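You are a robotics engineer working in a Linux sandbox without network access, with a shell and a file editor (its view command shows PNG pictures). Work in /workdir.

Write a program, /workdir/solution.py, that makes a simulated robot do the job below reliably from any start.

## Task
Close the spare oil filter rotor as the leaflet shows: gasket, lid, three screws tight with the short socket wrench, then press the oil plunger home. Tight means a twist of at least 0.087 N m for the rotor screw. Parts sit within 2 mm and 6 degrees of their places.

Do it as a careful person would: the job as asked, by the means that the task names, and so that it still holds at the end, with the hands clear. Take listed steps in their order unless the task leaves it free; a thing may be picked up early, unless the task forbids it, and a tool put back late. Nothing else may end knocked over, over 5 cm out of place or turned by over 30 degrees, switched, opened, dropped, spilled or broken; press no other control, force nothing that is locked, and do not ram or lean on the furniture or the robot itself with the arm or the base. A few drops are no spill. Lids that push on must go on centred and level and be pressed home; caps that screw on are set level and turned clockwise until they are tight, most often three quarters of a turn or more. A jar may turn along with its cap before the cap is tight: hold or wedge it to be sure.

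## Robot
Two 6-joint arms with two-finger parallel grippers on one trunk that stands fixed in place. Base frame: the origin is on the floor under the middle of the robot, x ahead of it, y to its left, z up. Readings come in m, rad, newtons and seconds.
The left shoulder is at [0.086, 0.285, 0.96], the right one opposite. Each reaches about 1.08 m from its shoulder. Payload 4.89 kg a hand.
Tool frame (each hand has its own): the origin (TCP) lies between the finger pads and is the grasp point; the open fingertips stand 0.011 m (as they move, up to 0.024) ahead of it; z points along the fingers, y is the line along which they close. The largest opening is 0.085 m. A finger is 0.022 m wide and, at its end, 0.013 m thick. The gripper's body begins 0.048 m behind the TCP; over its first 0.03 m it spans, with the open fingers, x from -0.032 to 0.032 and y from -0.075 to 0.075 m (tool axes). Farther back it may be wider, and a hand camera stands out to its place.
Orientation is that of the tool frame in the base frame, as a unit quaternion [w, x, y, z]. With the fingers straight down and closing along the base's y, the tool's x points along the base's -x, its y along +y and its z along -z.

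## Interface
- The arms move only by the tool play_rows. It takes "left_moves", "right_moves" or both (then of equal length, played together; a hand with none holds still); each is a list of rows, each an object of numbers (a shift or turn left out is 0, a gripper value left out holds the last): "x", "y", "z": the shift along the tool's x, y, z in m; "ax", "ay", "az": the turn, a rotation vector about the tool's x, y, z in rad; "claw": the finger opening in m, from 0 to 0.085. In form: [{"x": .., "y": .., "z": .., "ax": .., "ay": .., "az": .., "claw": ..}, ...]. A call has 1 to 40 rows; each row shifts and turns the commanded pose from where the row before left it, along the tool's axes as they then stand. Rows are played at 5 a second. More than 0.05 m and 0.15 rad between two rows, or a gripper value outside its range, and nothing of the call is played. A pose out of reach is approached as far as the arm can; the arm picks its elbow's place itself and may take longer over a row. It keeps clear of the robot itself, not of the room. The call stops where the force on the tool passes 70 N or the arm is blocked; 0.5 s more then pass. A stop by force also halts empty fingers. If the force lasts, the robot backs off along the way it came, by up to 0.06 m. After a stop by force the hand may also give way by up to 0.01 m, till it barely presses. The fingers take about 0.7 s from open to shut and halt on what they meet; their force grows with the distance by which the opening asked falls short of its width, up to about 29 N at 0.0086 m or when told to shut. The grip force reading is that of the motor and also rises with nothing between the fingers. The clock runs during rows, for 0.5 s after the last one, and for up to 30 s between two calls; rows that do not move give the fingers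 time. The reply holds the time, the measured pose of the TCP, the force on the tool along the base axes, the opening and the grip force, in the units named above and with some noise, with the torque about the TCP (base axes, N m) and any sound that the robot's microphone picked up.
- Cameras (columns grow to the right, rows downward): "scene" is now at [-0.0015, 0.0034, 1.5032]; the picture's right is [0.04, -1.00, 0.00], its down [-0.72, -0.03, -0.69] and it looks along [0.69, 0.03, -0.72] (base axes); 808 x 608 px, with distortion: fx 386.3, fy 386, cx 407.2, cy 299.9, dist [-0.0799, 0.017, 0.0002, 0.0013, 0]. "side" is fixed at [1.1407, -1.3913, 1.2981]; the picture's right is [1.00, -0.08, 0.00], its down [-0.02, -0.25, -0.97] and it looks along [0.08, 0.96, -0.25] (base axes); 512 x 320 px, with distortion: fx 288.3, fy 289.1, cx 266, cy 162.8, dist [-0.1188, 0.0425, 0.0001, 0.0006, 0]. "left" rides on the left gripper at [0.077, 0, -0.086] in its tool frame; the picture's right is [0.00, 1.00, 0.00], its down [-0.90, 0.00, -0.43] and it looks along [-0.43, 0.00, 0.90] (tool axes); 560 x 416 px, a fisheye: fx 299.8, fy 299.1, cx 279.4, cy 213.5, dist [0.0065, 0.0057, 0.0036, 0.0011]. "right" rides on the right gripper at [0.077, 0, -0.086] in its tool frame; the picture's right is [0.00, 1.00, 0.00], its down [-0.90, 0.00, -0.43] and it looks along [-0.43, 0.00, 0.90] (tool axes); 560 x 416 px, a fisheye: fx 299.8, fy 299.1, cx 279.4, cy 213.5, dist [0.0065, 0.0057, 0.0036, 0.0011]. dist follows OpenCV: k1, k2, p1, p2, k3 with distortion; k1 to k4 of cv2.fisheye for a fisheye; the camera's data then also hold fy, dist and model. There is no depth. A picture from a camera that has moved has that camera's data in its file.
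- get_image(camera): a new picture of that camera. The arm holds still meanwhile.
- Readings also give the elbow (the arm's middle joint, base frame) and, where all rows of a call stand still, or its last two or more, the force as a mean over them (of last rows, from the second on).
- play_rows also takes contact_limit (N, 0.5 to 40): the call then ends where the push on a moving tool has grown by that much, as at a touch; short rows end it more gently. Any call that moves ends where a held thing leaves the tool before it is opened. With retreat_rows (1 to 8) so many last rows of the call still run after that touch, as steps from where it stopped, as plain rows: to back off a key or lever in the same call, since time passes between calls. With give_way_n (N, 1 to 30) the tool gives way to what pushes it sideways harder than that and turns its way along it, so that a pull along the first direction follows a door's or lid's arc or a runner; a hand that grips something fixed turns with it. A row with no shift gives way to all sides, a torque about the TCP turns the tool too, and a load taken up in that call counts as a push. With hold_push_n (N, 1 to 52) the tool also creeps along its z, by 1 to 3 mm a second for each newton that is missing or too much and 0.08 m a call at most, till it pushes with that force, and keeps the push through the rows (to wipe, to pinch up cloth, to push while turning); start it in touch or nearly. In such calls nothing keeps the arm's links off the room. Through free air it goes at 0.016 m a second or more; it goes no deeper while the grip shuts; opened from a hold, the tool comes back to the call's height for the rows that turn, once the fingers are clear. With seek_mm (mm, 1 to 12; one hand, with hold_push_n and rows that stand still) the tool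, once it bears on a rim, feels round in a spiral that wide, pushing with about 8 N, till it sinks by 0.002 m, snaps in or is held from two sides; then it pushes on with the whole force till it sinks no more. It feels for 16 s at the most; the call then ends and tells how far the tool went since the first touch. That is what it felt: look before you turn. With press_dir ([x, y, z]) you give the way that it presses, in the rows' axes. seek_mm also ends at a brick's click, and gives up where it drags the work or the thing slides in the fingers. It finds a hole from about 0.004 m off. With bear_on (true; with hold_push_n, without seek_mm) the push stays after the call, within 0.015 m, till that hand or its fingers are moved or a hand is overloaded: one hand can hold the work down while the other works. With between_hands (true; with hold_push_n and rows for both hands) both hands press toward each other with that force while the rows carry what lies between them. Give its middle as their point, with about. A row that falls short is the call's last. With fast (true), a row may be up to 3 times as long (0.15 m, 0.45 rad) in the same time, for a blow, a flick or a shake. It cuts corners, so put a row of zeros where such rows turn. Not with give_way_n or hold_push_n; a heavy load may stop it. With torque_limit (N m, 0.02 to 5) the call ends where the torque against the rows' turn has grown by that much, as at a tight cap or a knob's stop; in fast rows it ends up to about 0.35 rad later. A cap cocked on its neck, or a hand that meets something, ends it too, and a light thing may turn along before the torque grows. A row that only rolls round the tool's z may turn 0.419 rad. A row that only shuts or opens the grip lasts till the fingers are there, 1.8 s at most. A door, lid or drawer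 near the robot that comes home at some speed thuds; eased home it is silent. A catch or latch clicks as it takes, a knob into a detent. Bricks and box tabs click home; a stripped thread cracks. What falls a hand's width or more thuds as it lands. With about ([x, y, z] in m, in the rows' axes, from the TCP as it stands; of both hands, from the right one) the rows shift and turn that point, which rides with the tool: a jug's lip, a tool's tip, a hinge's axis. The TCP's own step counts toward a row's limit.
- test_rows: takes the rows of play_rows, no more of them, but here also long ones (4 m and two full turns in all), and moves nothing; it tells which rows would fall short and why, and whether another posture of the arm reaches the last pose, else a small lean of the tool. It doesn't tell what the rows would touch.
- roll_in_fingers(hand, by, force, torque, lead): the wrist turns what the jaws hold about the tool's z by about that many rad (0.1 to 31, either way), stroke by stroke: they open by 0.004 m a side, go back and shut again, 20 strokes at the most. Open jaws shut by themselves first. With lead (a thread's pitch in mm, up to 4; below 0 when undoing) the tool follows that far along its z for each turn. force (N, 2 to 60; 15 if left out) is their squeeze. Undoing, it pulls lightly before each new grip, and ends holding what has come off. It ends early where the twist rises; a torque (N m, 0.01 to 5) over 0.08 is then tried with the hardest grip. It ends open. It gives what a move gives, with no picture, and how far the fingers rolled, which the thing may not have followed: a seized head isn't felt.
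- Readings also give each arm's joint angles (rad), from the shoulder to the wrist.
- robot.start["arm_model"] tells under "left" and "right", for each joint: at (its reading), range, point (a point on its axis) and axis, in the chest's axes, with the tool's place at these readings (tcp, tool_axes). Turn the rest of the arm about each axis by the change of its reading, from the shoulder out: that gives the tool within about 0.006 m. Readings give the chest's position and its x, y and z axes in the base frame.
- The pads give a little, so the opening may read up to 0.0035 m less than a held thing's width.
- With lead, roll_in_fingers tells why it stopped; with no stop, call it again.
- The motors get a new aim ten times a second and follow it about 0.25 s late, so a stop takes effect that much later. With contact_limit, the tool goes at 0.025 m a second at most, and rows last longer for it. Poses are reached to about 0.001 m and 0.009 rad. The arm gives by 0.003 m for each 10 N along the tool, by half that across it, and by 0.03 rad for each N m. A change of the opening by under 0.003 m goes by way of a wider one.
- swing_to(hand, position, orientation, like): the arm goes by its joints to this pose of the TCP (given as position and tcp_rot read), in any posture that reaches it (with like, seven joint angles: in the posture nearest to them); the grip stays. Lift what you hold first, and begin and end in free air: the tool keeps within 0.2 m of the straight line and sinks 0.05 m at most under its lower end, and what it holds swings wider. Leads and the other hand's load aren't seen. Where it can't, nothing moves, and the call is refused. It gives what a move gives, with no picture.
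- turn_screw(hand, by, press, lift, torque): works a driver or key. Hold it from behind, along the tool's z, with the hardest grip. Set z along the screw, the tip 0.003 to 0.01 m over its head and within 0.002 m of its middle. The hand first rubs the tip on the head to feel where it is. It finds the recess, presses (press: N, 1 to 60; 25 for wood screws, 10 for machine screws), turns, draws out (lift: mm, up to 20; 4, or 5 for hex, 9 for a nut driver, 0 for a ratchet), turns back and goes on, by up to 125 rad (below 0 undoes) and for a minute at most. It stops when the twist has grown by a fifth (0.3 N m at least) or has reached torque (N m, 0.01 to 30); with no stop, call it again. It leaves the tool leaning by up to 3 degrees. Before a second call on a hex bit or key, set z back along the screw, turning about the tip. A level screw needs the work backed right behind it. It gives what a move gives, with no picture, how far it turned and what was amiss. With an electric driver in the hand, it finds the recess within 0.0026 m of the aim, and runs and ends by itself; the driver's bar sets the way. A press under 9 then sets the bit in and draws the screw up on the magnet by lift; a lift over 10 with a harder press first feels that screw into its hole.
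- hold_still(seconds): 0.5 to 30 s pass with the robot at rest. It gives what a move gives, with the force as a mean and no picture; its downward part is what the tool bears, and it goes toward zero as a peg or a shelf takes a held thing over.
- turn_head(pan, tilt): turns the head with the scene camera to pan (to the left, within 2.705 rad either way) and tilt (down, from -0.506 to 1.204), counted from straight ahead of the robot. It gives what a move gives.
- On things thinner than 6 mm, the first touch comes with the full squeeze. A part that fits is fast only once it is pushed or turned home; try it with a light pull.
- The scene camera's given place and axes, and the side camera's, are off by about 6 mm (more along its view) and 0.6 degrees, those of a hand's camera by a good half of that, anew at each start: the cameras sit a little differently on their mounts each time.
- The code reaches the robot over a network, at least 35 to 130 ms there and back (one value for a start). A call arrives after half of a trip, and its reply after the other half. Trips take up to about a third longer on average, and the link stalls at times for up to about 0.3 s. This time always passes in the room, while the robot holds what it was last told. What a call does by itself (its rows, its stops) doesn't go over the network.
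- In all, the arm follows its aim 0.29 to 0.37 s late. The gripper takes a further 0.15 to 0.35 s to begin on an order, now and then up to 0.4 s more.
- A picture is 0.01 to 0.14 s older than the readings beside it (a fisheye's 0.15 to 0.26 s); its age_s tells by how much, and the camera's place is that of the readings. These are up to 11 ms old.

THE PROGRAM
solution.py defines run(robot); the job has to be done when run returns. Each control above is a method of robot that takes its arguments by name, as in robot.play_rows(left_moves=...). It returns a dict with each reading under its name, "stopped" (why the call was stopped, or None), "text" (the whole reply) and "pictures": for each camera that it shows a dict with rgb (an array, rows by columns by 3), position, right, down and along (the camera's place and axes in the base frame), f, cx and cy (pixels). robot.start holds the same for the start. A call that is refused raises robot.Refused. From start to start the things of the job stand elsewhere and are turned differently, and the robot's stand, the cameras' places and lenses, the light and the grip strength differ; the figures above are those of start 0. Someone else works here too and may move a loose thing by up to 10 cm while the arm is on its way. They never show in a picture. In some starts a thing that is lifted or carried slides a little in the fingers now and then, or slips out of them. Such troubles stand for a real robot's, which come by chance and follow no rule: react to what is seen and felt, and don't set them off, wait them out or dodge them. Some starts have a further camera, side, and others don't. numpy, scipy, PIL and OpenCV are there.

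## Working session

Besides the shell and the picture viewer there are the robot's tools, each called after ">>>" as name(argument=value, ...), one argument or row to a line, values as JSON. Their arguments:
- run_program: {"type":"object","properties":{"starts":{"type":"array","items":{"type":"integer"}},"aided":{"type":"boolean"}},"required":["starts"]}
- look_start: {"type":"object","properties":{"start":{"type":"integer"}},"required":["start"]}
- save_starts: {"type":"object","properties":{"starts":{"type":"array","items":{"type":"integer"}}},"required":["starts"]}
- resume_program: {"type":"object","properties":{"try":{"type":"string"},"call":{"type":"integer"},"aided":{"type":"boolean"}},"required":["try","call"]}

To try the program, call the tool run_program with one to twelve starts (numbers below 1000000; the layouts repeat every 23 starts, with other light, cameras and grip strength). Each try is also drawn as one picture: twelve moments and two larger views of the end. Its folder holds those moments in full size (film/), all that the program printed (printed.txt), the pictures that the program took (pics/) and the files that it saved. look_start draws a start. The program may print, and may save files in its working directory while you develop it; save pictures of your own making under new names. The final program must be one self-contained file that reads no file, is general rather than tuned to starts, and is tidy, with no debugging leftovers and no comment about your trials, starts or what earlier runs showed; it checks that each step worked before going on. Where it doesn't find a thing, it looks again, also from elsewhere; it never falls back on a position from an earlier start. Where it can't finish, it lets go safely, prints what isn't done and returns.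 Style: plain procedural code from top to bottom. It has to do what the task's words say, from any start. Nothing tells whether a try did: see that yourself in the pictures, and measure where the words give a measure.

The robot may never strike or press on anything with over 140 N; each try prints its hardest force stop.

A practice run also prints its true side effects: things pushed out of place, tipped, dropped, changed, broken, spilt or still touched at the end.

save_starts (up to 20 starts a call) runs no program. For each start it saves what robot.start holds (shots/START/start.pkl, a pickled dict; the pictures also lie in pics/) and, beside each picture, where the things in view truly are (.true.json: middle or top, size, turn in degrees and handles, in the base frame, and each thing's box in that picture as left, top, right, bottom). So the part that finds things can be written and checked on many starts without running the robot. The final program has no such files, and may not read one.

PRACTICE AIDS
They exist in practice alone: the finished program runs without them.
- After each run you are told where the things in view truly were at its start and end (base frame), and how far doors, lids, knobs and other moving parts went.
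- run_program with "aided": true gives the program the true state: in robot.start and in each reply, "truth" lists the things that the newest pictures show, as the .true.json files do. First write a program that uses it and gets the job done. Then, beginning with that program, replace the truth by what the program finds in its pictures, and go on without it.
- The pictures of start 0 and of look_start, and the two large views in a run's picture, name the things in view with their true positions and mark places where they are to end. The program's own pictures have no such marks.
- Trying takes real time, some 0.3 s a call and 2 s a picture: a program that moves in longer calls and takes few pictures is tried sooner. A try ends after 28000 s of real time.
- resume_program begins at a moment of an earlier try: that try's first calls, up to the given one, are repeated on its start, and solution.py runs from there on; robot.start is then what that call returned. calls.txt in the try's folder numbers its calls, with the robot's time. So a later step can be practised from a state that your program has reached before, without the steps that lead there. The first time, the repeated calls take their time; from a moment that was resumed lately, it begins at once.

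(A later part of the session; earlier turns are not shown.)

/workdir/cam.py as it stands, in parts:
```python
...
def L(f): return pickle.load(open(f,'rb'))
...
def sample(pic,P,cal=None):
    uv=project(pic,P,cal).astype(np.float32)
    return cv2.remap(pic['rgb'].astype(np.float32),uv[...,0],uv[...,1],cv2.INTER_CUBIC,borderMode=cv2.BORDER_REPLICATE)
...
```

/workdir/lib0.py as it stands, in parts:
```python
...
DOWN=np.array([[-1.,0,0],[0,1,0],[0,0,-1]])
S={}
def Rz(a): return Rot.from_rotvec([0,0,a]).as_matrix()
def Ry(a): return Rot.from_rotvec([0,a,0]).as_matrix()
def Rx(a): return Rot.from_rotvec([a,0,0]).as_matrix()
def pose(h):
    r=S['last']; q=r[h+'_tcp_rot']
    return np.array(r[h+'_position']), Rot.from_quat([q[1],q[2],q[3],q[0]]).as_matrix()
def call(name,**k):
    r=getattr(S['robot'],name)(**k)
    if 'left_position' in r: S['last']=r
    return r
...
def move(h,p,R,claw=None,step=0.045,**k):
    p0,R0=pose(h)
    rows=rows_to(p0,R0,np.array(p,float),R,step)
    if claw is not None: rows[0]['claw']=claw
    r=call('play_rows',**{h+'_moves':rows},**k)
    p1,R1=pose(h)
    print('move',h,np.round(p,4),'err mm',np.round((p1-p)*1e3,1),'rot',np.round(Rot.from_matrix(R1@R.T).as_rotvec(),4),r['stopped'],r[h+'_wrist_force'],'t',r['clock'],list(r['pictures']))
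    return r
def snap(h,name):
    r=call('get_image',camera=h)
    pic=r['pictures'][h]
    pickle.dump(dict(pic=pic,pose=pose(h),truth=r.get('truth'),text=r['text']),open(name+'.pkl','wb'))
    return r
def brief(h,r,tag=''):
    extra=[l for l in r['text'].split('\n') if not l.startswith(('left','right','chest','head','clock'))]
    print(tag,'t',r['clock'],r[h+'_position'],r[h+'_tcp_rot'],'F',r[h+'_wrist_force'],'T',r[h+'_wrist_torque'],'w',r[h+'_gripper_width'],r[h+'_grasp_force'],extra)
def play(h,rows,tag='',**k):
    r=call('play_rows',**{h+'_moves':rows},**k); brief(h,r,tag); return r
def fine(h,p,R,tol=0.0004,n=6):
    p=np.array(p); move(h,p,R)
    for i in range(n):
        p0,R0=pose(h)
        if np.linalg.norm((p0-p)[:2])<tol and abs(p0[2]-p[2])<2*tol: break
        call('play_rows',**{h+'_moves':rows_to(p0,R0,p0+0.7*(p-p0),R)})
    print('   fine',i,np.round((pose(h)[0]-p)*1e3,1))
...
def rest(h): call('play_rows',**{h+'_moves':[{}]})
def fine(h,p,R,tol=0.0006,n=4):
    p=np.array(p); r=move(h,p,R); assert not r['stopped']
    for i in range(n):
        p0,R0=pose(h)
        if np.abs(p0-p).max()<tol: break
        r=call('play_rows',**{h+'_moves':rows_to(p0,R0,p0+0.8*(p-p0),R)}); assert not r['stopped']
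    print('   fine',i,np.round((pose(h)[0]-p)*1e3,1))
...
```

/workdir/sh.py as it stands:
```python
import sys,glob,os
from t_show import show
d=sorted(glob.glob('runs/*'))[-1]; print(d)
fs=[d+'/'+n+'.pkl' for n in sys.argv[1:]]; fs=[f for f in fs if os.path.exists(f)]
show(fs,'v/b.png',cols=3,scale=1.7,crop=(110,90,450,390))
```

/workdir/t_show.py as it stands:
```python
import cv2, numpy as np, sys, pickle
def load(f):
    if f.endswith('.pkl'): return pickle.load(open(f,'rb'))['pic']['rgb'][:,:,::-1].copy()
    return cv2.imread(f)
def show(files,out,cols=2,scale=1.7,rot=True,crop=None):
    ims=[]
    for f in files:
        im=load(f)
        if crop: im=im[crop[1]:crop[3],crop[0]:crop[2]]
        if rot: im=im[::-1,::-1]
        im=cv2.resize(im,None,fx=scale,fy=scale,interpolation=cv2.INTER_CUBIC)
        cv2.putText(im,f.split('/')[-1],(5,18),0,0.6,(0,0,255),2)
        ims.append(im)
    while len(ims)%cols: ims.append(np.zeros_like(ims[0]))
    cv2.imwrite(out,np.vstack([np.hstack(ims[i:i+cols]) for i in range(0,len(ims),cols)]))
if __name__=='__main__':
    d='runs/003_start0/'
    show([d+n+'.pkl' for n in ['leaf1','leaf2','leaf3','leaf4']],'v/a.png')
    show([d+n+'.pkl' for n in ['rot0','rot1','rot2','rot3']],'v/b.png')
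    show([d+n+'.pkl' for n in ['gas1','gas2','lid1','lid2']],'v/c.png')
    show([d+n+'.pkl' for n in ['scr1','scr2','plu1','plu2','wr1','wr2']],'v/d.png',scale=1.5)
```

View /workdir/v/b.png

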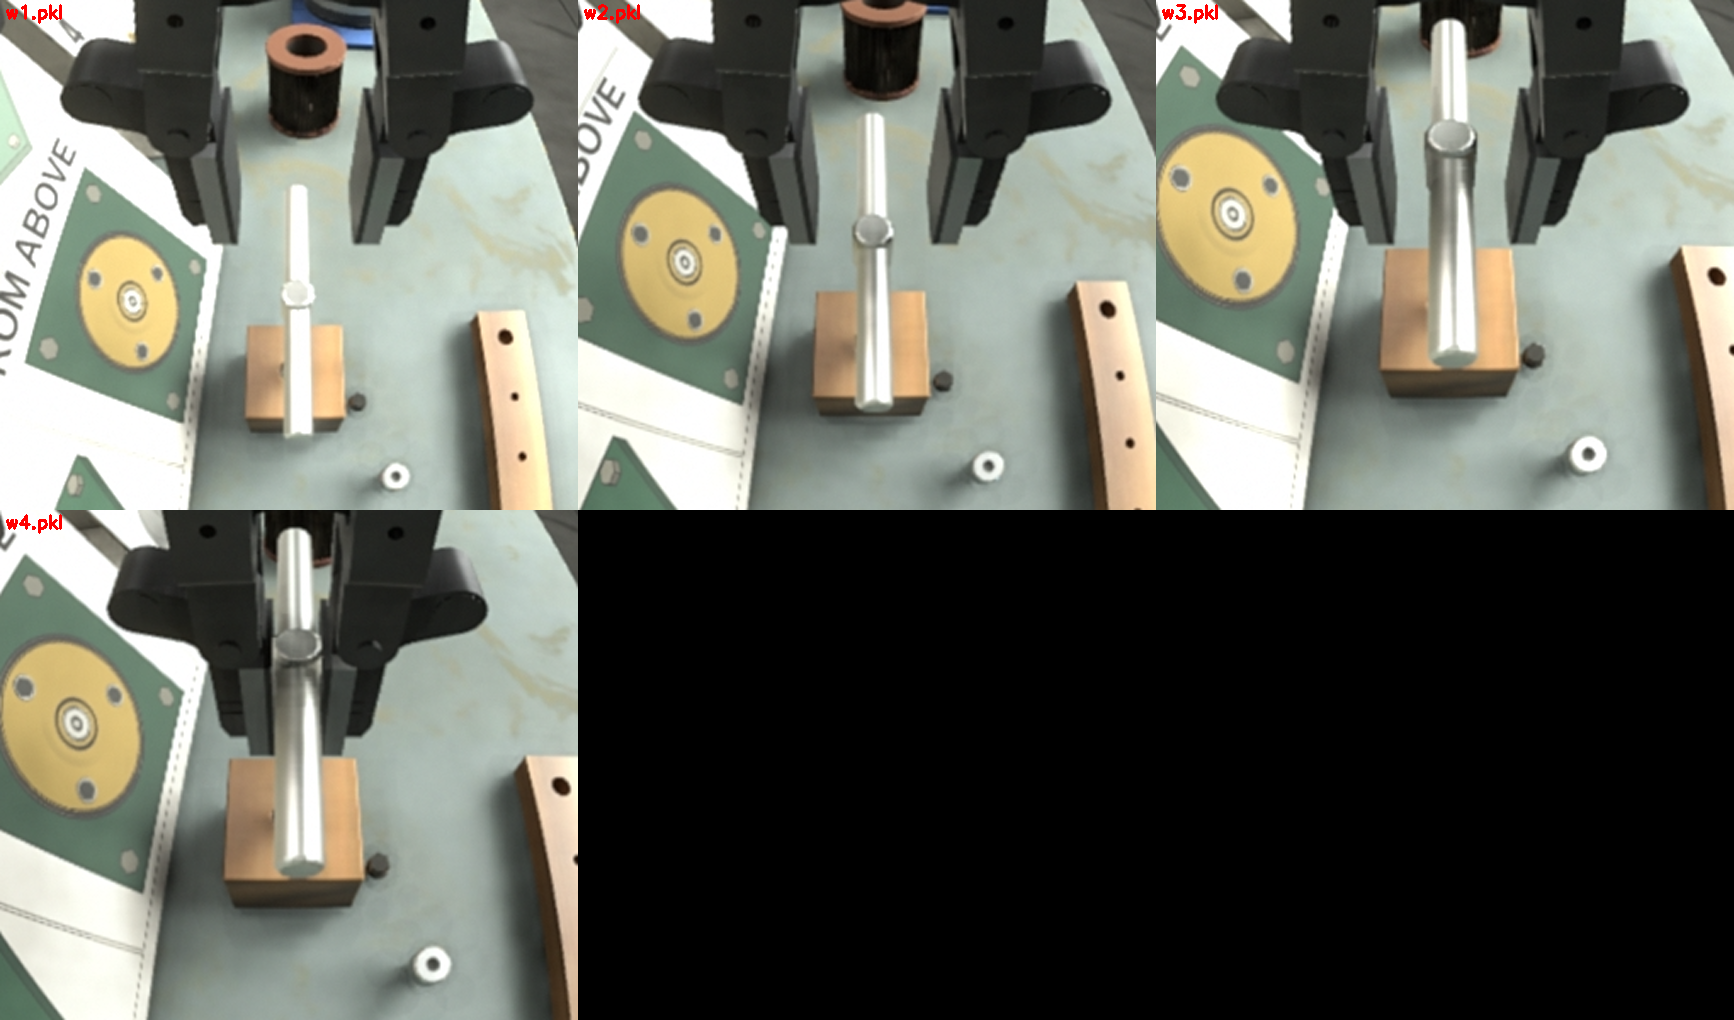

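```bash
cd /workdir && cat lib0.py > solution.py && cat >> solution.py <<'EOF'
def tr(name,h='right'):
    r=call('get_image',camera=h); print('   truth',[(t['name'],t['centre'],t['yaw'],t['tilt']) for t in r['truth'] if name in t['name']])
def run(robot):
    S['robot']=robot; S['last']=robot.start
    h='right'
    for i in range(9):
        r=play(h,[{'z':-0.01},{},{},{}],'up'); print(r.get('right_mean force')); tr('wrench')
        if r['stopped']: break
EOF
```

```text
(no output)
```

>>> resume_program(
  try="010_start0",
  call=124,
  aided=true,
)

```text
start 0: the program ran to its end; ended at 134 s after 18 calls; force stops 0; side effects: of wrench is still touched; picture: runs/011_start0/film.png
truly, at the start (base frame, m): rotor gasket middle [0.675, 0.23, 0.753], turned -65.0 degrees; rotor lid middle [0.83, 0.254, 0.752], turned -74.0 degrees; rotor screw middle [0.613, 0.144, 0.748], turned -158.0 degrees; rotor screw middle [0.764, -0.12, 0.748], turned 34.0 degrees; rotor screw middle [0.627, 0.026, 0.748], turned 7.0 degrees; oil plunger middle [0.747, -0.076, 0.751], turned -95.0 degrees; short socket wrench middle [0.8, -0.13, 0.807], turned 0.0 degrees
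truly, at the end (base frame, m): rotor gasket middle [0.736, 0.07, 0.793], turned -88.0 degrees; rotor lid middle [0.735, 0.07, 0.8], turned -90.0 degrees; rotor screw middle [0.721, 0.094, 0.8], turned 179.0 degrees; rotor screw middle [0.764, -0.12, 0.748], turned 34.0 degrees; rotor screw middle [0.721, 0.046, 0.8], turned -30.0 degrees; oil plunger middle [0.747, -0.076, 0.751], turned -95.0 degrees; short socket wrench middle [0.799, -0.13, 0.897], turned 0.0 degrees; oil filter leaflet middle [0.957, -0.039, 0.873], turned -94.0 degrees; clogged air filter middle [0.79, -0.355, 0.775], turned -90.0 degrees; wing nut middle [0.735, -0.52, 0.851], turned -90.0 degrees; air cleaner cover middle [0.735, -0.52, 0.814], turned -90.0 degrees; air cleaner leaflet middle [0.976, -0.52, 0.873], turned -90.0 degrees
up t 120.5 [0.7993, -0.1309, 0.8704] [0.001, 0.708, 0.706, 0.001] F [0.2, -0.8, -1.2] T [0.04, -0.03, -0.02] w 0.012 28.9 []
[0.05, 0.31, -1.34]
   truth [('short socket wrench', [0.8, -0.131, 0.817], 0.0, 0)]
up t 122.1 [0.7996, -0.1308, 0.8803] [0.0, 0.708, 0.706, 0.0] F [-0.3, 0.1, -1.7] T [0.03, 0.03, 0.0] w 0.012 28.5 []
[-0.04, -0.03, -1.19]
   truth [('short socket wrench', [0.8, -0.131, 0.826], 0.0, 0)]
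up t 123.8 [0.7997, -0.1309, 0.8906] [0.0, 0.708, 0.706, 0.0] F [-0.7, -0.4, -0.9] T [0.01, 0.01, 0.03] w 0.012 28.3 []
[-0.07, -0.11, -0.98]
   truth [('short socket wrench', [0.8, -0.131, 0.837], 0.0, 0)]
up t 125.5 [0.7995, -0.131, 0.9014] [0.0, 0.708, 0.706, 0.0] F [0.7, -0.6, -1.5] T [0.01, 0.01, 0.01] w 0.012 28.7 []
[-0.07, -0.19, -1.31]
   truth [('short socket wrench', [0.8, -0.131, 0.847], 0.0, 0)]
up t 127.1 [0.7993, -0.1309, 0.9102] [0.001, 0.708, 0.706, 0.001] F [-0.3, 0.1, -1.4] T [-0.01, -0.01, 0.01] w 0.012 28.5 []
[0.1, -0.1, -1.28]
   truth [('short socket wrench', [0.799, -0.131, 0.856], 0.0, 0)]
up t 128.8 [0.7994, -0.1311, 0.9209] [0.0, 0.708, 0.706, 0.0] F [-0.3, -0.6, -2.2] T [0.0, -0.02, 0.0] w 0.012 28.8 []
[-0.25, 0.03, -1.15]
   truth [('short socket wrench', [0.799, -0.131, 0.867], 0.0, 0)]
up t 130.5 [0.7984, -0.131, 0.9303] [0.0, 0.708, 0.706, 0.0] F [-0.4, -0.1, -1.0] T [-0.01, 0.0, 0.02] w 0.012 29.1 []
[-0.15, -0.08, -1.06]
   truth [('short socket wrench', [0.798, -0.131, 0.876], 0.0, 0)]
up t 132.1 [0.7993, -0.1302, 0.9403] [0.0, 0.708, 0.706, 0.0] F [-0.6, 0.3, -0.4] T [0.0, 0.02, 0.01] w 0.012 28.6 []
[0.1, 0.01, -1.08]
   truth [('short socket wrench', [0.799, -0.13, 0.886], 0.0, 0)]
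up t 133.8 [0.7988, -0.13, 0.9506] [0.0, 0.708, 0.706, 0.0] F [-0.9, 1.3, -1.4] T [0.0, 0.04, -0.01] w 0.012 29.2 []
[-0.1, 0.1, -0.92]
   truth [('short socket wrench', [0.799, -0.13, 0.897], 0.0, 0)]
```

```bash
cd /workdir && cat lib0.py > solution.py && cat >> solution.py <<'EOF'
def tr(name,h='right'):
    r=call('get_image',camera=h); print('   truth',[(t['name'],t['centre'],t['yaw'],t['tilt']) for t in r['truth'] if name in t['name']])
def run(robot):
    S['robot']=robot; S['last']=robot.start
    h='right'
    c=np.array([0.735,0.070,0.792])
    R=Rz(np.radians(-90))@DOWN
    snap(h,'w5')
    hole=c+[-0.014,-0.02425,0]
    r=move(h,[hole[0],hole[1],0.95],R); assert not r['stopped']
    move('left',[0.62,0.2,0.87],Rz(np.radians(-55))@Ry(-0.5)@DOWN); rest('left'); snap('left','w6l')
    fine(h,[hole[0],hole[1],0.808+0.117+0.005],R); snap(h,'w6'); snap('left','w7l'); tr('wrench','left')
    r=call('turn_screw',hand=h,by=60,press=10,lift=9,torque=0.13); brief(h,r,'turn'); print(r['text']); snap(h,'w8'); snap('left','w8l'); tr('','left')
EOF
```

```text
(no output)
```

>>> resume_program(
  try="011_start0",
  call=142,
  aided=true,
)

```text
start 0: the program ran to its end; ended at 209 s after 19 calls; force stops 0; side effects: of wrench is still touched; picture: runs/012_start0/film.png
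truly, at the start (base frame, m): rotor gasket middle [0.675, 0.23, 0.753], turned -65.0 degrees; rotor lid middle [0.83, 0.254, 0.752], turned -74.0 degrees; rotor screw middle [0.613, 0.144, 0.748], turned -158.0 degrees; rotor screw middle [0.764, -0.12, 0.748], turned 34.0 degrees; rotor screw middle [0.627, 0.026, 0.748], turned 7.0 degrees; oil plunger middle [0.747, -0.076, 0.751], turned -95.0 degrees; short socket wrench middle [0.8, -0.13, 0.807], turned 0.0 degrees
truly, at the end (base frame, m): rotor gasket middle [0.736, 0.07, 0.793], turned -88.0 degrees; rotor lid middle [0.735, 0.07, 0.8], turned -90.0 degrees; rotor screw middle [0.764, -0.12, 0.748], turned 34.0 degrees; rotor screw middle [0.721, 0.046, 0.799], turned 167.0 degrees; oil plunger middle [0.747, -0.076, 0.751], turned -95.0 degrees; short socket wrench middle [0.719, 0.04, 0.87], turned 164.0 degrees; oil filter leaflet middle [0.957, -0.039, 0.873], turned -94.0 degrees; clogged air filter middle [0.79, -0.355, 0.775], turned -90.0 degrees
move right [0.721  0.0458 0.95  ] err mm [-2.5 -0.4  1.8] rot [0.0014 0.0014 0.0057] None [0.1, -1.1, -1.1] t 135.7 []
move left [0.62 0.2  0.87] err mm [-1.3  0.8 -1.9] rot [ 0.0052 -0.0042  0.0001] None [0.2, -0.4, -0.3] t 138.0 []
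move right [0.721  0.0458 0.93  ] err mm [-0.1  1.4  0.2] rot [ 0.0028  0.     -0.0028] None [0.0, 0.1, -0.6] t 140.0 []
   trim 6 [0.1 0.  0.1]
   truth [('short socket wrench', [0.721, 0.046, 0.876], 0.0, 0)]
turn t 209.0 [0.7206, 0.0411, 0.9246] [-0.013, -0.571, 0.821, -0.002] F [0.8, 0.7, 1.3] T [0.03, 0.0, -0.04] w 0.0116 28.8 ['turned: 0.0', 'stopped: the bit has found no recess']
clock: 209.0
left_position: [0.6187, 0.2012, 0.8679]
left_tcp_rot: [0.22, 0.448, 0.859, -0.112]
left_wrist_force: [0.8, 0.6, 0.1]
left_mean force: [0.0, 0.0, 0.06]
left_wrist_torque: [0.01, -0.01, 0.0]
left_gripper_width: 0.0202
left_grasp_force: 0.0
left_joint angles: [-0.019, 0.36, 0.0, 2.112, 2.77, 1.164, -0.918]
left_elbow: [0.2113, 0.4187, 1.3595]
right_position: [0.7206, 0.0411, 0.9246]
right_tcp_rot: [-0.013, -0.571, 0.821, -0.002]
right_wrist_force: [0.8, 0.7, 1.3]
right_mean force: [-0.43, -0.11, 2.86]
right_wrist_torque: [0.03, 0.0, -0.04]
right_gripper_width: 0.0116
right_grasp_force: 28.8
right_joint angles: [0.445, 0.838, 0.0, 0.927, 1.738, 1.578, -0.773]
right_elbow: [0.3439, -0.2757, 1.2435]
chest position: [-0.0001, 0.0, 0.96]
chest axes: [[1.0, 0.0, 0.0], [0.0, 1.0, 0.0], [0.0, 0.0, 1.0]]
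head pan, tilt: [0.04, 0.805]
turned: 0.0
stopped: the bit has found no recess
   truth [('rotor gasket', [0.736, 0.07, 0.793], -88.0, 0), ('rotor lid', [0.735, 0.07, 0.8], -90.0, 0), ('rotor screw', [0.764, -0.12, 0.748], 34.0, 0), ('rotor screw', [0.721, 0.046, 0.799], 167.0, 0), ('oil plunger', [0.747, -0.076, 0.751], -95.0, 0), ('short socket wrench', [0.719, 0.04, 0.87], 164.0, 1), ('oil filter leaflet', [0.957, -0.039, 0.873], -94.0, 0), ('clogged air filter', [0.79, -0.355, 0.775], -90.0, 0)]
```

```bash
cd /workdir && python sh.py w5 w6 w8 w6l w7l w8l; cat runs/012_start0/calls.txt | tail -8
```

```text
runs/012_start0
154 145.8 s play_rows
155 145.8 s get_image
156 146.0 s get_image
157 146.1 s get_image
158 209.0 s turn_screw
159 209.1 s get_image
160 209.2 s get_image
161 209.3 s get_image
```

View /workdir/v/b.png

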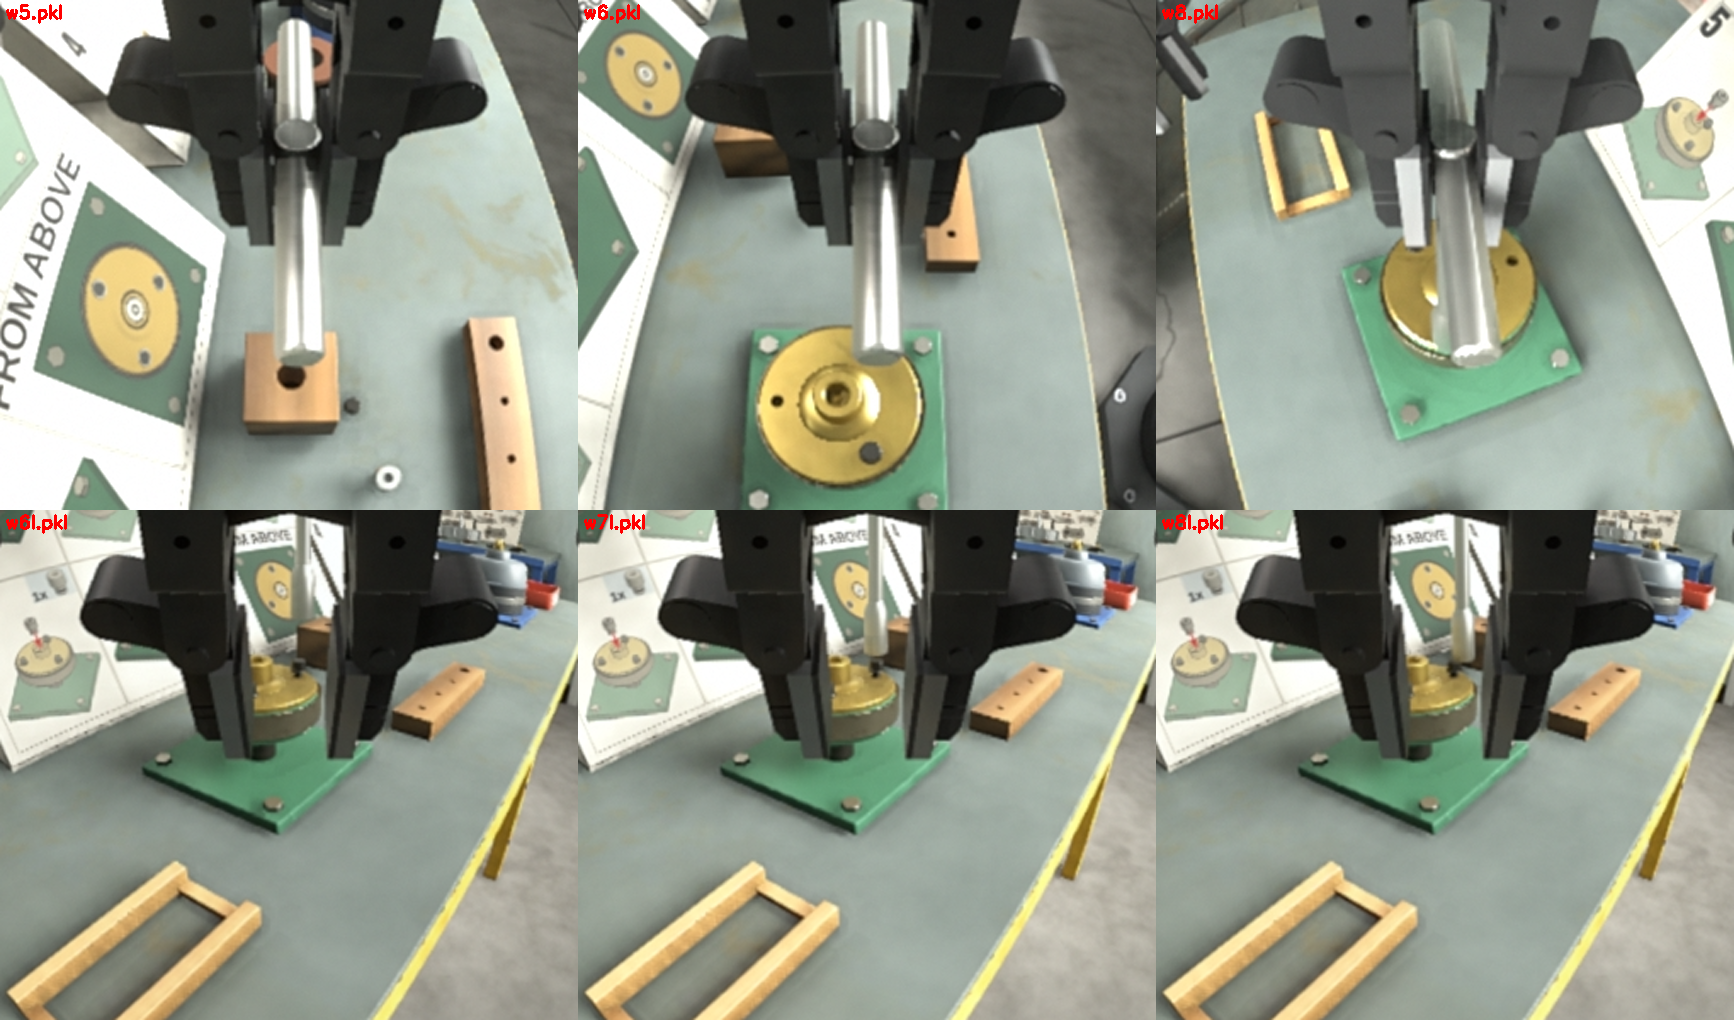

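```bash
cd /workdir && python - <<'EOF'
import pickle,numpy as np
s=pickle.load(open('shots/0/start.pkl','rb'))
m=s['arm_model']['right']
for k,v in m.items(): print(k,v)
EOF
cat lib0.py > solution.py && cat >> solution.py <<'EOF'
def tr(name,h='right'):
    r=call('get_image',camera=h); print('   truth',[(t['name'],t['centre'],t['yaw'],t['tilt']) for t in r['truth'] if name in t['name']])
def run(robot):
    S['robot']=robot; S['last']=robot.start
    h='right'
    R=Rz(np.radians(-90))@DOWN
    r=move(h,[0.66,-0.13,1.0],R); assert not r['stopped']
    R=Rx(np.radians(70))@R
    r=move(h,[0.66,-0.10,1.04],R); assert not r['stopped']
    p,R=pose(h); tip=p+R[:,2]*0.117
    z=-R[:,2]; x=np.cross([1,0,0],z); 
    z=np.array([0,-1,0.]); x=np.array([0,0,1.]); y=np.cross(z,x); RL=np.stack([x,y,z],1)
    cam=tip+R[:,2]*0.06
    P=cam-RL@[0.077,0,-0.086]
    move('left',[0.66,0.25,0.95],Rz(np.radians(-90))@DOWN,claw=0.085)
    r=move('left',[0.66,0.25,P[2]],RL); assert not r['stopped']
    r=move('left',P,RL); assert not r['stopped']; rest('left'); snap('left','k0')
    r=move('left',P+[0,-0.02,0.01],RL); assert not r['stopped']; rest('left'); snap('left','k1')
    r=move('left',P+[0.02,-0.02,0.025],RL); assert not r['stopped']; rest('left'); snap('left','k2')
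    pickle.dump(pose('right'),open('rp.pkl','wb'))
EOF
```

```text
at [0.32114, 0.16511, 0.0, 1.52908, 1.69541, 1.56992, 0.32166]
range [[-2.96706, 2.96706], [-1.65806, 1.95477], [0.0, 0.0], [0.03491, 2.86234], [-1.15192, 4.76475], [-2.96706, 2.96706], [-3.05433, 3.05433]]
point [[0.06, -0.42, 0.0], [0.0164, -0.2891, 0.0], [0.0164, -0.2891, 0.0], [0.1241, -0.3913, 0.4192], [0.4932, -0.2685, 0.3709], [0.4531, -0.148, 0.3709], [0.5481, -0.1163, 0.2711]]
axis [[0.0, 0.0, 1.0], [-0.3157, 0.9489, 0.0], [0.0, 0.0, 0.0], [-0.3157, 0.9489, 0.0], [0.3157, -0.9489, 0.0], [-0.9489, -0.3157, -0.0012], [0.0008, 0.0013, -1.0]]
slides [False, False, False, False, False, False, False]
tcp [0.5482, -0.1161, 0.129]
tool_axes [[-1.0, 0.0005, -0.0008], [0.0005, 1.0, 0.0013], [0.0008, 0.0013, -1.0]]
```

>>> resume_program(
  try="011_start0",
  call=142,
  aided=true,
)

```text
start 0: the program ran to its end; ended at 154 s after 13 calls; force stops 0; side effects: of wrench is still touched; picture: runs/013_start0/film.png
truly, at the start (base frame, m): rotor gasket middle [0.675, 0.23, 0.753], turned -65.0 degrees; rotor lid middle [0.83, 0.254, 0.752], turned -74.0 degrees; rotor screw middle [0.613, 0.144, 0.748], turned -158.0 degrees; rotor screw middle [0.764, -0.12, 0.748], turned 34.0 degrees; rotor screw middle [0.627, 0.026, 0.748], turned 7.0 degrees; oil plunger middle [0.747, -0.076, 0.751], turned -95.0 degrees; short socket wrench middle [0.8, -0.13, 0.807], turned 0.0 degrees
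truly, at the end (base frame, m): rotor lid middle [0.735, 0.07, 0.8], turned -90.0 degrees; rotor screw middle [0.764, -0.12, 0.748], turned 34.0 degrees; oil plunger middle [0.747, -0.076, 0.751], turned -95.0 degrees; short socket wrench middle [0.663, -0.049, 1.022], turned 0.0 degrees; oil filter leaflet middle [0.957, -0.039, 0.873], turned -94.0 degrees; clogged air filter middle [0.79, -0.355, 0.775], turned -90.0 degrees
move right [ 0.66 -0.13  1.  ] err mm [-2.7 -1.2  0.1] rot [ 0.     -0.0028  0.0071] None [0.6, 0.0, -1.3] t 135.4 []
move right [ 0.66 -0.1   1.04] err mm [ 2.7 -0.1  0. ] rot [ 0.0033  0.002  -0.0003] None [-0.3, -0.4, -0.7] t 137.9 []
move left [0.66 0.25 0.95] err mm [-3.   1.3 -1.2] rot [0.0014 0.0042 0.0014] None [0.2, -0.5, 0.2] t 141.1 []
move left [0.66  0.25  0.903] err mm [ 0.2 -0.7 -1.5] rot [-0.006 -0.006 -0.008] None [-0.4, 1.1, -0.2] t 146.4 []
move left [ 0.6626 -0.0196  0.903 ] err mm [ 1.  -2.1 -1.1] rot [0.004 0.002 0.002] None [0.8, -0.1, -0.2] t 148.4 []
move left [ 0.6626 -0.0396  0.913 ] err mm [0.5 0.2 0.6] rot [-0.002 -0.004  0.002] None [-0.3, -0.1, -0.4] t 150.8 []
move left [ 0.6826 -0.0396  0.928 ] err mm [-1.3  0.9  0.7] rot [-0.002  0.004  0.002] None [1.1, -0.4, -0.3] t 152.8 []
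```

```bash
cd /workdir && python - <<'EOF'
from cam import *
d='runs/013_start0/'
cal=np.load('cal0.npy')
p,R=L(d+'rp.pkl'); tip=p+R[:,2]*0.117
ims=[]
for n in ['k0','k1','k2']:
    pic=L(d+n+'.pkl')['pic']
    g=np.linspace(-0.015,0.015,600)
    P=tip+g[:,None,None]*R[:,0]+g[None,:,None]*R[:,1]
    im=np.clip(sample(pic,P,cal),0,255); im=(255*(im/255)**0.6).astype(np.uint8)
    ims.append(np.vstack([im,cv2.resize(pic['rgb'],(600,446))]))
cv2.imwrite('v/a.png',np.hstack(ims)[:,:,::-1])
EOF
```

```text
(no output)
```

View /workdir/v/a.png

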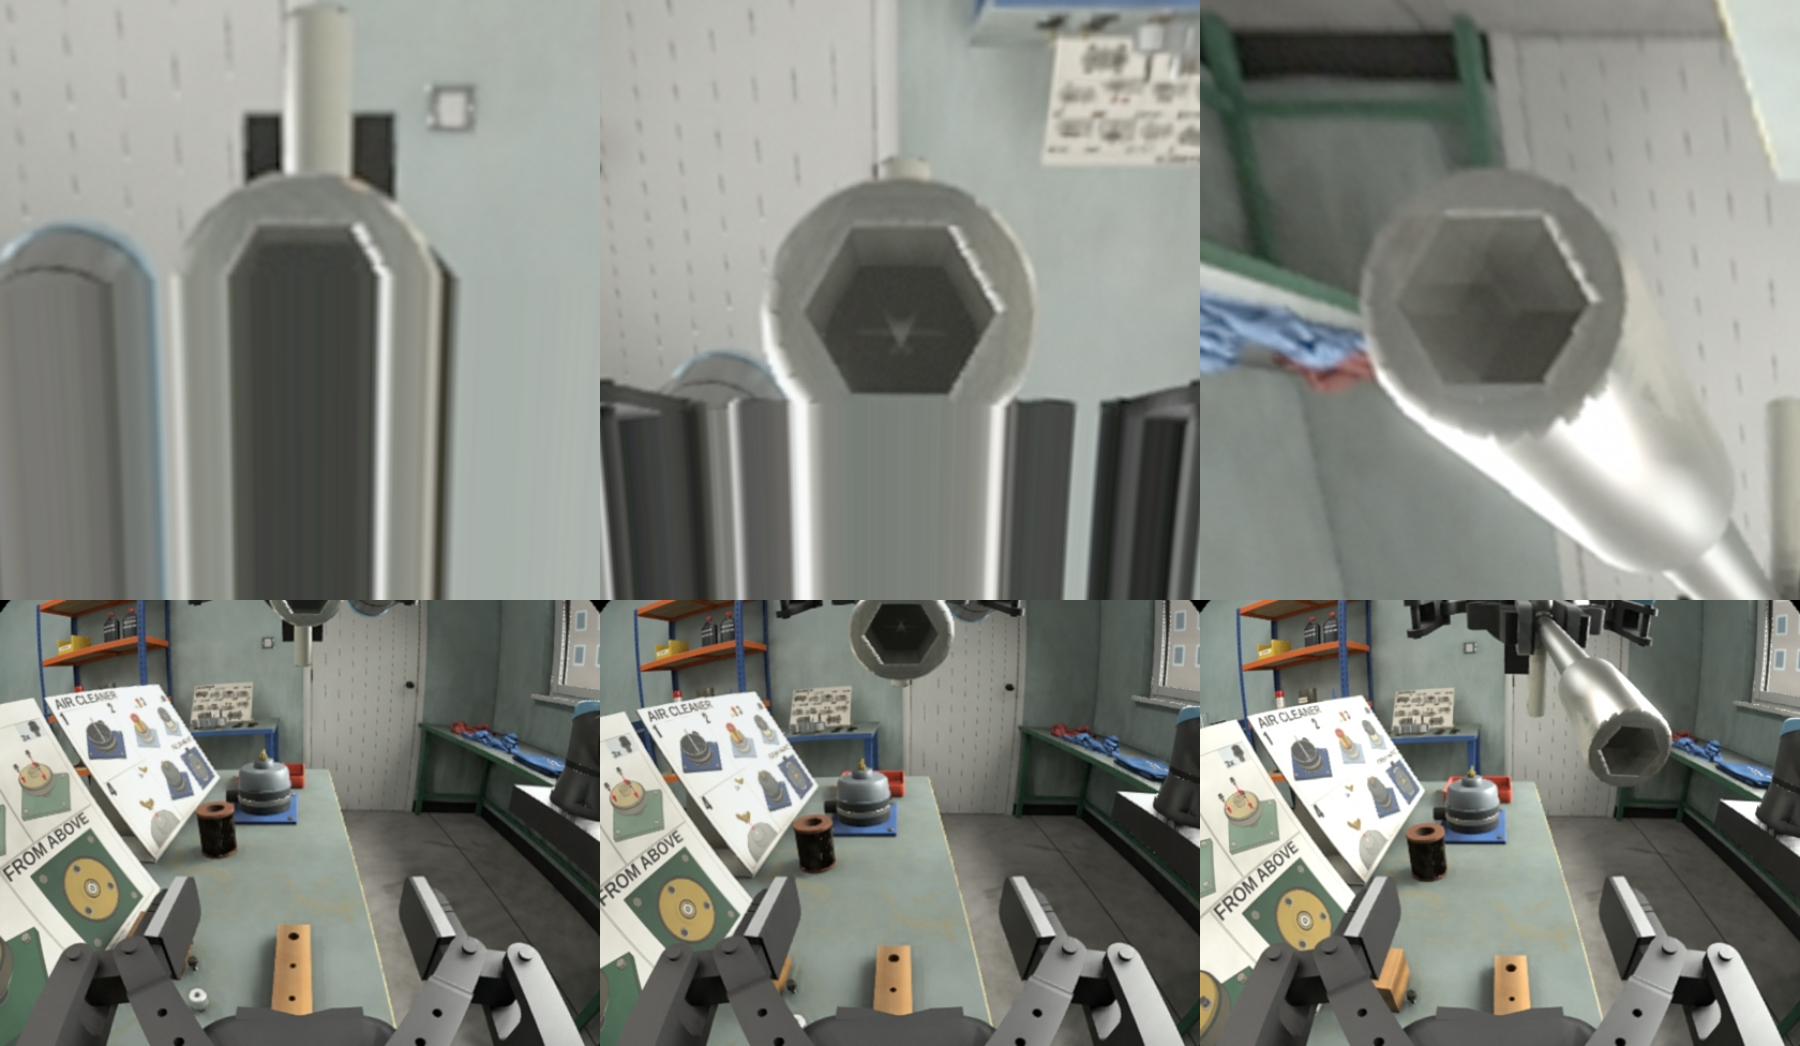

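```bash
cd /workdir && cat lib0.py > solution.py && cat >> solution.py <<'EOF'
def tr(name,h='right'):
    r=call('get_image',camera=h); print('   truth',[(t['name'],t['centre'],t['yaw'],t['tilt']) for t in r['truth'] if any(n in t['name'] for n in name) and t['centre'][2]>0.77])
def run(robot):
    S['robot']=robot; S['last']=robot.start
    h='right'
    c=np.array([0.735,0.070,0.792])
    R=Rz(np.radians(120))@DOWN
    R=Rz(np.radians(-60))@DOWN
    hole=c+[-0.014,-0.02425,0]
    fine(h,[hole[0],hole[1],0.808+0.117+0.003],R); tr(['wrench','screw'],'left')
    print(S['last']['right_joint angles'])
    r=play(h,[{'z':0.001}]*12,'down',contact_limit=3); tr(['wrench','screw'],'left'); snap('left','a0')
    r=play(h,[{}]*5,'seek',hold_push_n=8,seek_mm=3); tr(['wrench','screw'],'left'); snap('left','a1')
    r=play(h,[{'az':0.3}]*8,'turn',hold_push_n=8,torque_limit=0.15); tr(['wrench','screw'],'left'); snap('left','a2')
    print(S['last']['right_joint angles'])
EOF
```

```text
(no output)
```

>>> resume_program(
  try="012_start0",
  call=157,
  aided=true,
)

```text
start 0: the program ran to its end; ended at 170 s after 11 calls; force stops 0; side effects: of wrench is still touched; picture: runs/014_start0/film.png
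truly, at the start (base frame, m): rotor gasket middle [0.675, 0.23, 0.753], turned -65.0 degrees; rotor lid middle [0.83, 0.254, 0.752], turned -74.0 degrees; rotor screw middle [0.613, 0.144, 0.748], turned -158.0 degrees; rotor screw middle [0.764, -0.12, 0.748], turned 34.0 degrees; rotor screw middle [0.627, 0.026, 0.748], turned 7.0 degrees; oil plunger middle [0.747, -0.076, 0.751], turned -95.0 degrees; short socket wrench middle [0.8, -0.13, 0.807], turned 0.0 degrees
truly, at the end (base frame, m): rotor lid middle [0.735, 0.07, 0.8], turned -90.0 degrees; rotor screw middle [0.721, 0.094, 0.8], turned 179.0 degrees; rotor screw middle [0.764, -0.12, 0.748], turned 34.0 degrees; oil plunger middle [0.747, -0.076, 0.751], turned -95.0 degrees; short socket wrench middle [0.719, 0.046, 0.866], turned -54.0 degrees; oil filter leaflet middle [0.957, -0.039, 0.873], turned -94.0 degrees; clogged air filter middle [0.79, -0.355, 0.775], turned -90.0 degrees
move right [0.721  0.0458 0.928 ] err mm [0.2 0.4 0. ] rot [ 0.003   0.0052 -0.0045] None [0.1, -1.0, -1.0] t 147.6 []
   trim 0 [0.2 0.4 0. ]
   truth [('rotor screw', [0.721, 0.094, 0.8], 179.0, 0), ('rotor screw', [0.721, 0.046, 0.8], -30.0, 0), ('short socket wrench', [0.721, 0.047, 0.874], 30.0, 1)]
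[0.447, 0.831, 0.0, 0.934, 1.761, 1.566, 1.499]
down t 149.7 [0.7211, 0.0464, 0.9248] [-0.003, 0.503, 0.864, 0.0] F [0.8, 0.8, 0.9] T [-0.02, 0.01, 0.02] w 0.012 29.1 ["stopped in row 7 (right hand): the force on the tool changed by as much as was asked; the commanded pose now lies on the row's line, as far along as the tool got"]
   truth [('rotor screw', [0.721, 0.094, 0.8], 179.0, 0), ('rotor screw', [0.721, 0.046, 0.8], -30.0, 0), ('short socket wrench', [0.721, 0.047, 0.871], 30.0, 1)]
seek t 167.2 [0.719, 0.0458, 0.9232] [0.003, 0.502, 0.865, 0.002] F [1.6, 0.2, 6.6] T [-0.06, -0.25, -0.01] w 0.0119 28.7 ['the right tool went since the first touch: [-0.0018, -0.0006, -0.0013]']
   truth [('rotor screw', [0.721, 0.094, 0.8], 179.0, 0), ('rotor screw', [0.721, 0.046, 0.8], -32.0, 0), ('short socket wrench', [0.72, 0.046, 0.871], 35.0, 1)]
turn t 169.4 [0.7176, 0.0455, 0.919] [0.001, 0.964, 0.265, 0.002] F [1.3, -0.6, -1.6] T [-0.06, -0.2, 0.01] w 0.0119 28.5 []
   truth [('rotor screw', [0.721, 0.094, 0.8], 179.0, 0), ('rotor screw', [0.721, 0.046, 0.8], -112.0, 0), ('short socket wrench', [0.719, 0.046, 0.866], -54.0, 2)]
[0.45, 0.822, 0.0, 0.976, 1.803, 1.574, 3.056]
```

```bash
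cd /workdir && cat lib0.py > solution.py && cat >> solution.py <<'EOF'
def tr(name,h='right'):
    r=call('get_image',camera=h); print('   truth',[(t['name'][-6:],t['centre'],t['yaw'],t['tilt']) for t in r['truth'] if any(n in t['name'] for n in name) and t['centre'][2]>0.77])
def run(robot):
    S['robot']=robot; S['last']=robot.start
    h='right'
    c=np.array([0.735,0.070,0.792])
    hole=c+[-0.014,-0.02425,0]
    for k in range(9):
        p,R=pose(h)
        r=play(h,[{'z':-0.004}]*2+[{'az':-5.236/13}]*13,'back')
        p,R=pose(h); yaw=np.arctan2(-R[0,1],R[1,1]); R=Rz(yaw)@DOWN
        fine(h,[hole[0],hole[1],p[2]],R); tr(['wrench','screw'],'left')
        r=play(h,[{}]*4,'seat',hold_push_n=6)
        r=play(h,[{'az':5.236/26}]*26,'turn',hold_push_n=6,torque_limit=0.12); tr(['wrench','screw','lid'],'left'); snap('left','a%d'%k)
        if r['stopped']: break
    for i in range(5): print(call('hold_still',seconds=0.5)['right_wrist_torque'])
EOF
```

```text
(no output)
```

>>> resume_program(
  try="014_start0",
  call=168,
  aided=true,
)

```text
start 0: the program ran to its end; ended at 252 s after 48 calls; force stops 0; side effects: of wrench is still touched; picture: runs/015_start0/film.png
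truly, at the start (base frame, m): rotor gasket middle [0.675, 0.23, 0.753], turned -65.0 degrees; rotor lid middle [0.83, 0.254, 0.752], turned -74.0 degrees; rotor screw middle [0.613, 0.144, 0.748], turned -158.0 degrees; rotor screw middle [0.764, -0.12, 0.748], turned 34.0 degrees; rotor screw middle [0.627, 0.026, 0.748], turned 7.0 degrees; oil plunger middle [0.747, -0.076, 0.751], turned -95.0 degrees; short socket wrench middle [0.8, -0.13, 0.807], turned 0.0 degrees
truly, at the end (base frame, m): rotor lid middle [0.735, 0.07, 0.8], turned -90.0 degrees; rotor screw middle [0.721, 0.094, 0.8], turned 179.0 degrees; rotor screw middle [0.764, -0.12, 0.748], turned 34.0 degrees; oil plunger middle [0.747, -0.076, 0.751], turned -95.0 degrees; short socket wrench middle [0.721, 0.046, 0.862], turned -52.0 degrees; oil filter leaflet middle [0.957, -0.039, 0.873], turned -94.0 degrees; clogged air filter middle [0.79, -0.355, 0.775], turned -90.0 degrees
 -0.5] t 212.1 []
   trim 0 [ 0.  -0.2  0.5]
   truth [(' screw', [0.721, 0.094, 0.8], 179.0, 0), (' screw', [0.721, 0.046, 0.798], 94.0, 0), ('wrench', [0.721, 0.045, 0.874], -115.0, 1)]
seat t 213.7 [0.7207, 0.0458, 0.9212] [0.002, 0.968, -0.253, 0.0] F [0.0, -1.5, 7.8] T [0.01, 0.12, 0.0] w 0.0116 28.9 []
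turn t 220.0 [0.7209, 0.0459, 0.9204] [0.001, 0.965, 0.262, 0.0] F [0.7, -0.5, 4.8] T [-0.03, -0.08, 0.01] w 0.0116 28.3 []
   truth [('or lid', [0.735, 0.071, 0.8], -90.0, 0), (' screw', [0.721, 0.094, 0.8], 179.0, 0), (' screw', [0.721, 0.046, 0.797], 155.0, 0), ('wrench', [0.721, 0.046, 0.868], -54.0, 1)]
back t 224.1 [0.721, 0.0456, 0.926] [0.001, 0.967, -0.256, 0.002] F [0.7, -0.2, -1.5] T [0.0, 0.0, 0.01] w 0.0116 29.0 []
move right [0.721  0.0458 0.926 ] err mm [-0.5  0.1 -1. ] rot [-0.0023  0.0068  0.    ] None [-0.1, -0.2, -0.6] t 225.1 []
   trim 1 [-0.1 -0.3 -0.4]
   truth [(' screw', [0.721, 0.094, 0.8], 179.0, 0), (' screw', [0.721, 0.046, 0.797], 155.0, 0), ('wrench', [0.721, 0.046, 0.873], -115.0, 1)]
seat t 227.7 [0.7209, 0.0456, 0.9203] [-0.004, 0.967, -0.256, 0.0] F [-1.0, -0.4, 7.6] T [-0.08, 0.11, -0.04] w 0.0116 28.7 []
turn t 233.7 [0.721, 0.0458, 0.9197] [0.002, 0.965, 0.261, 0.002] F [-1.1, -2.2, 6.6] T [-0.12, 0.14, 0.01] w 0.0116 29.0 []
   truth [('or lid', [0.735, 0.071, 0.8], -90.0, 0), (' screw', [0.721, 0.094, 0.8], 179.0, 0), (' screw', [0.721, 0.046, 0.796], -141.0, 0), ('wrench', [0.722, 0.046, 0.867], -55.0, 0)]
back t 237.6 [0.7211, 0.0465, 0.9246] [-0.003, 0.967, -0.256, 0.001] F [-0.6, -0.7, -0.9] T [-0.03, -0.01, 0.03] w 0.0119 28.8 []
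move right [0.721  0.0458 0.9246] err mm [ 0.  -0.4 -0.7] rot [ 0.0019 -0.0005 -0.0024] None [-0.5, 0.2, -1.5] t 238.6 []
   trim 0 [ 0.  -0.4 -0.7]
   truth [(' screw', [0.721, 0.094, 0.8], 179.0, 0), (' screw', [0.721, 0.046, 0.796], -141.0, 0), ('wrench', [0.721, 0.046, 0.868], -115.0, 0)]
seat t 240.3 [0.7215, 0.0464, 0.9235] [0.0, 0.966, -0.257, 0.0] F [0.1, 1.1, 3.9] T [0.08, 0.03, 0.04] w 0.0119 28.8 []
turn t 246.5 [0.7207, 0.0455, 0.9181] [0.0, 0.959, 0.282, 0.001] F [-0.1, -0.1, -1.5] T [0.04, -0.03, -0.03] w 0.0119 28.9 ['stopped in row 26 (right hand): the torque grew by the amount asked; the commanded pose is now the measured one']
   truth [('or lid', [0.735, 0.07, 0.8], -90.0, 0), (' screw', [0.721, 0.094, 0.8], 179.0, 0), ('wrench', [0.721, 0.046, 0.862], -52.0, 0)]
[0.0, 0.03, -0.05]
[-0.02, 0.01, -0.01]
[-0.02, 0.02, -0.01]
[-0.01, 0.01, -0.02]
[-0.04, 0.03, 0.03]
```

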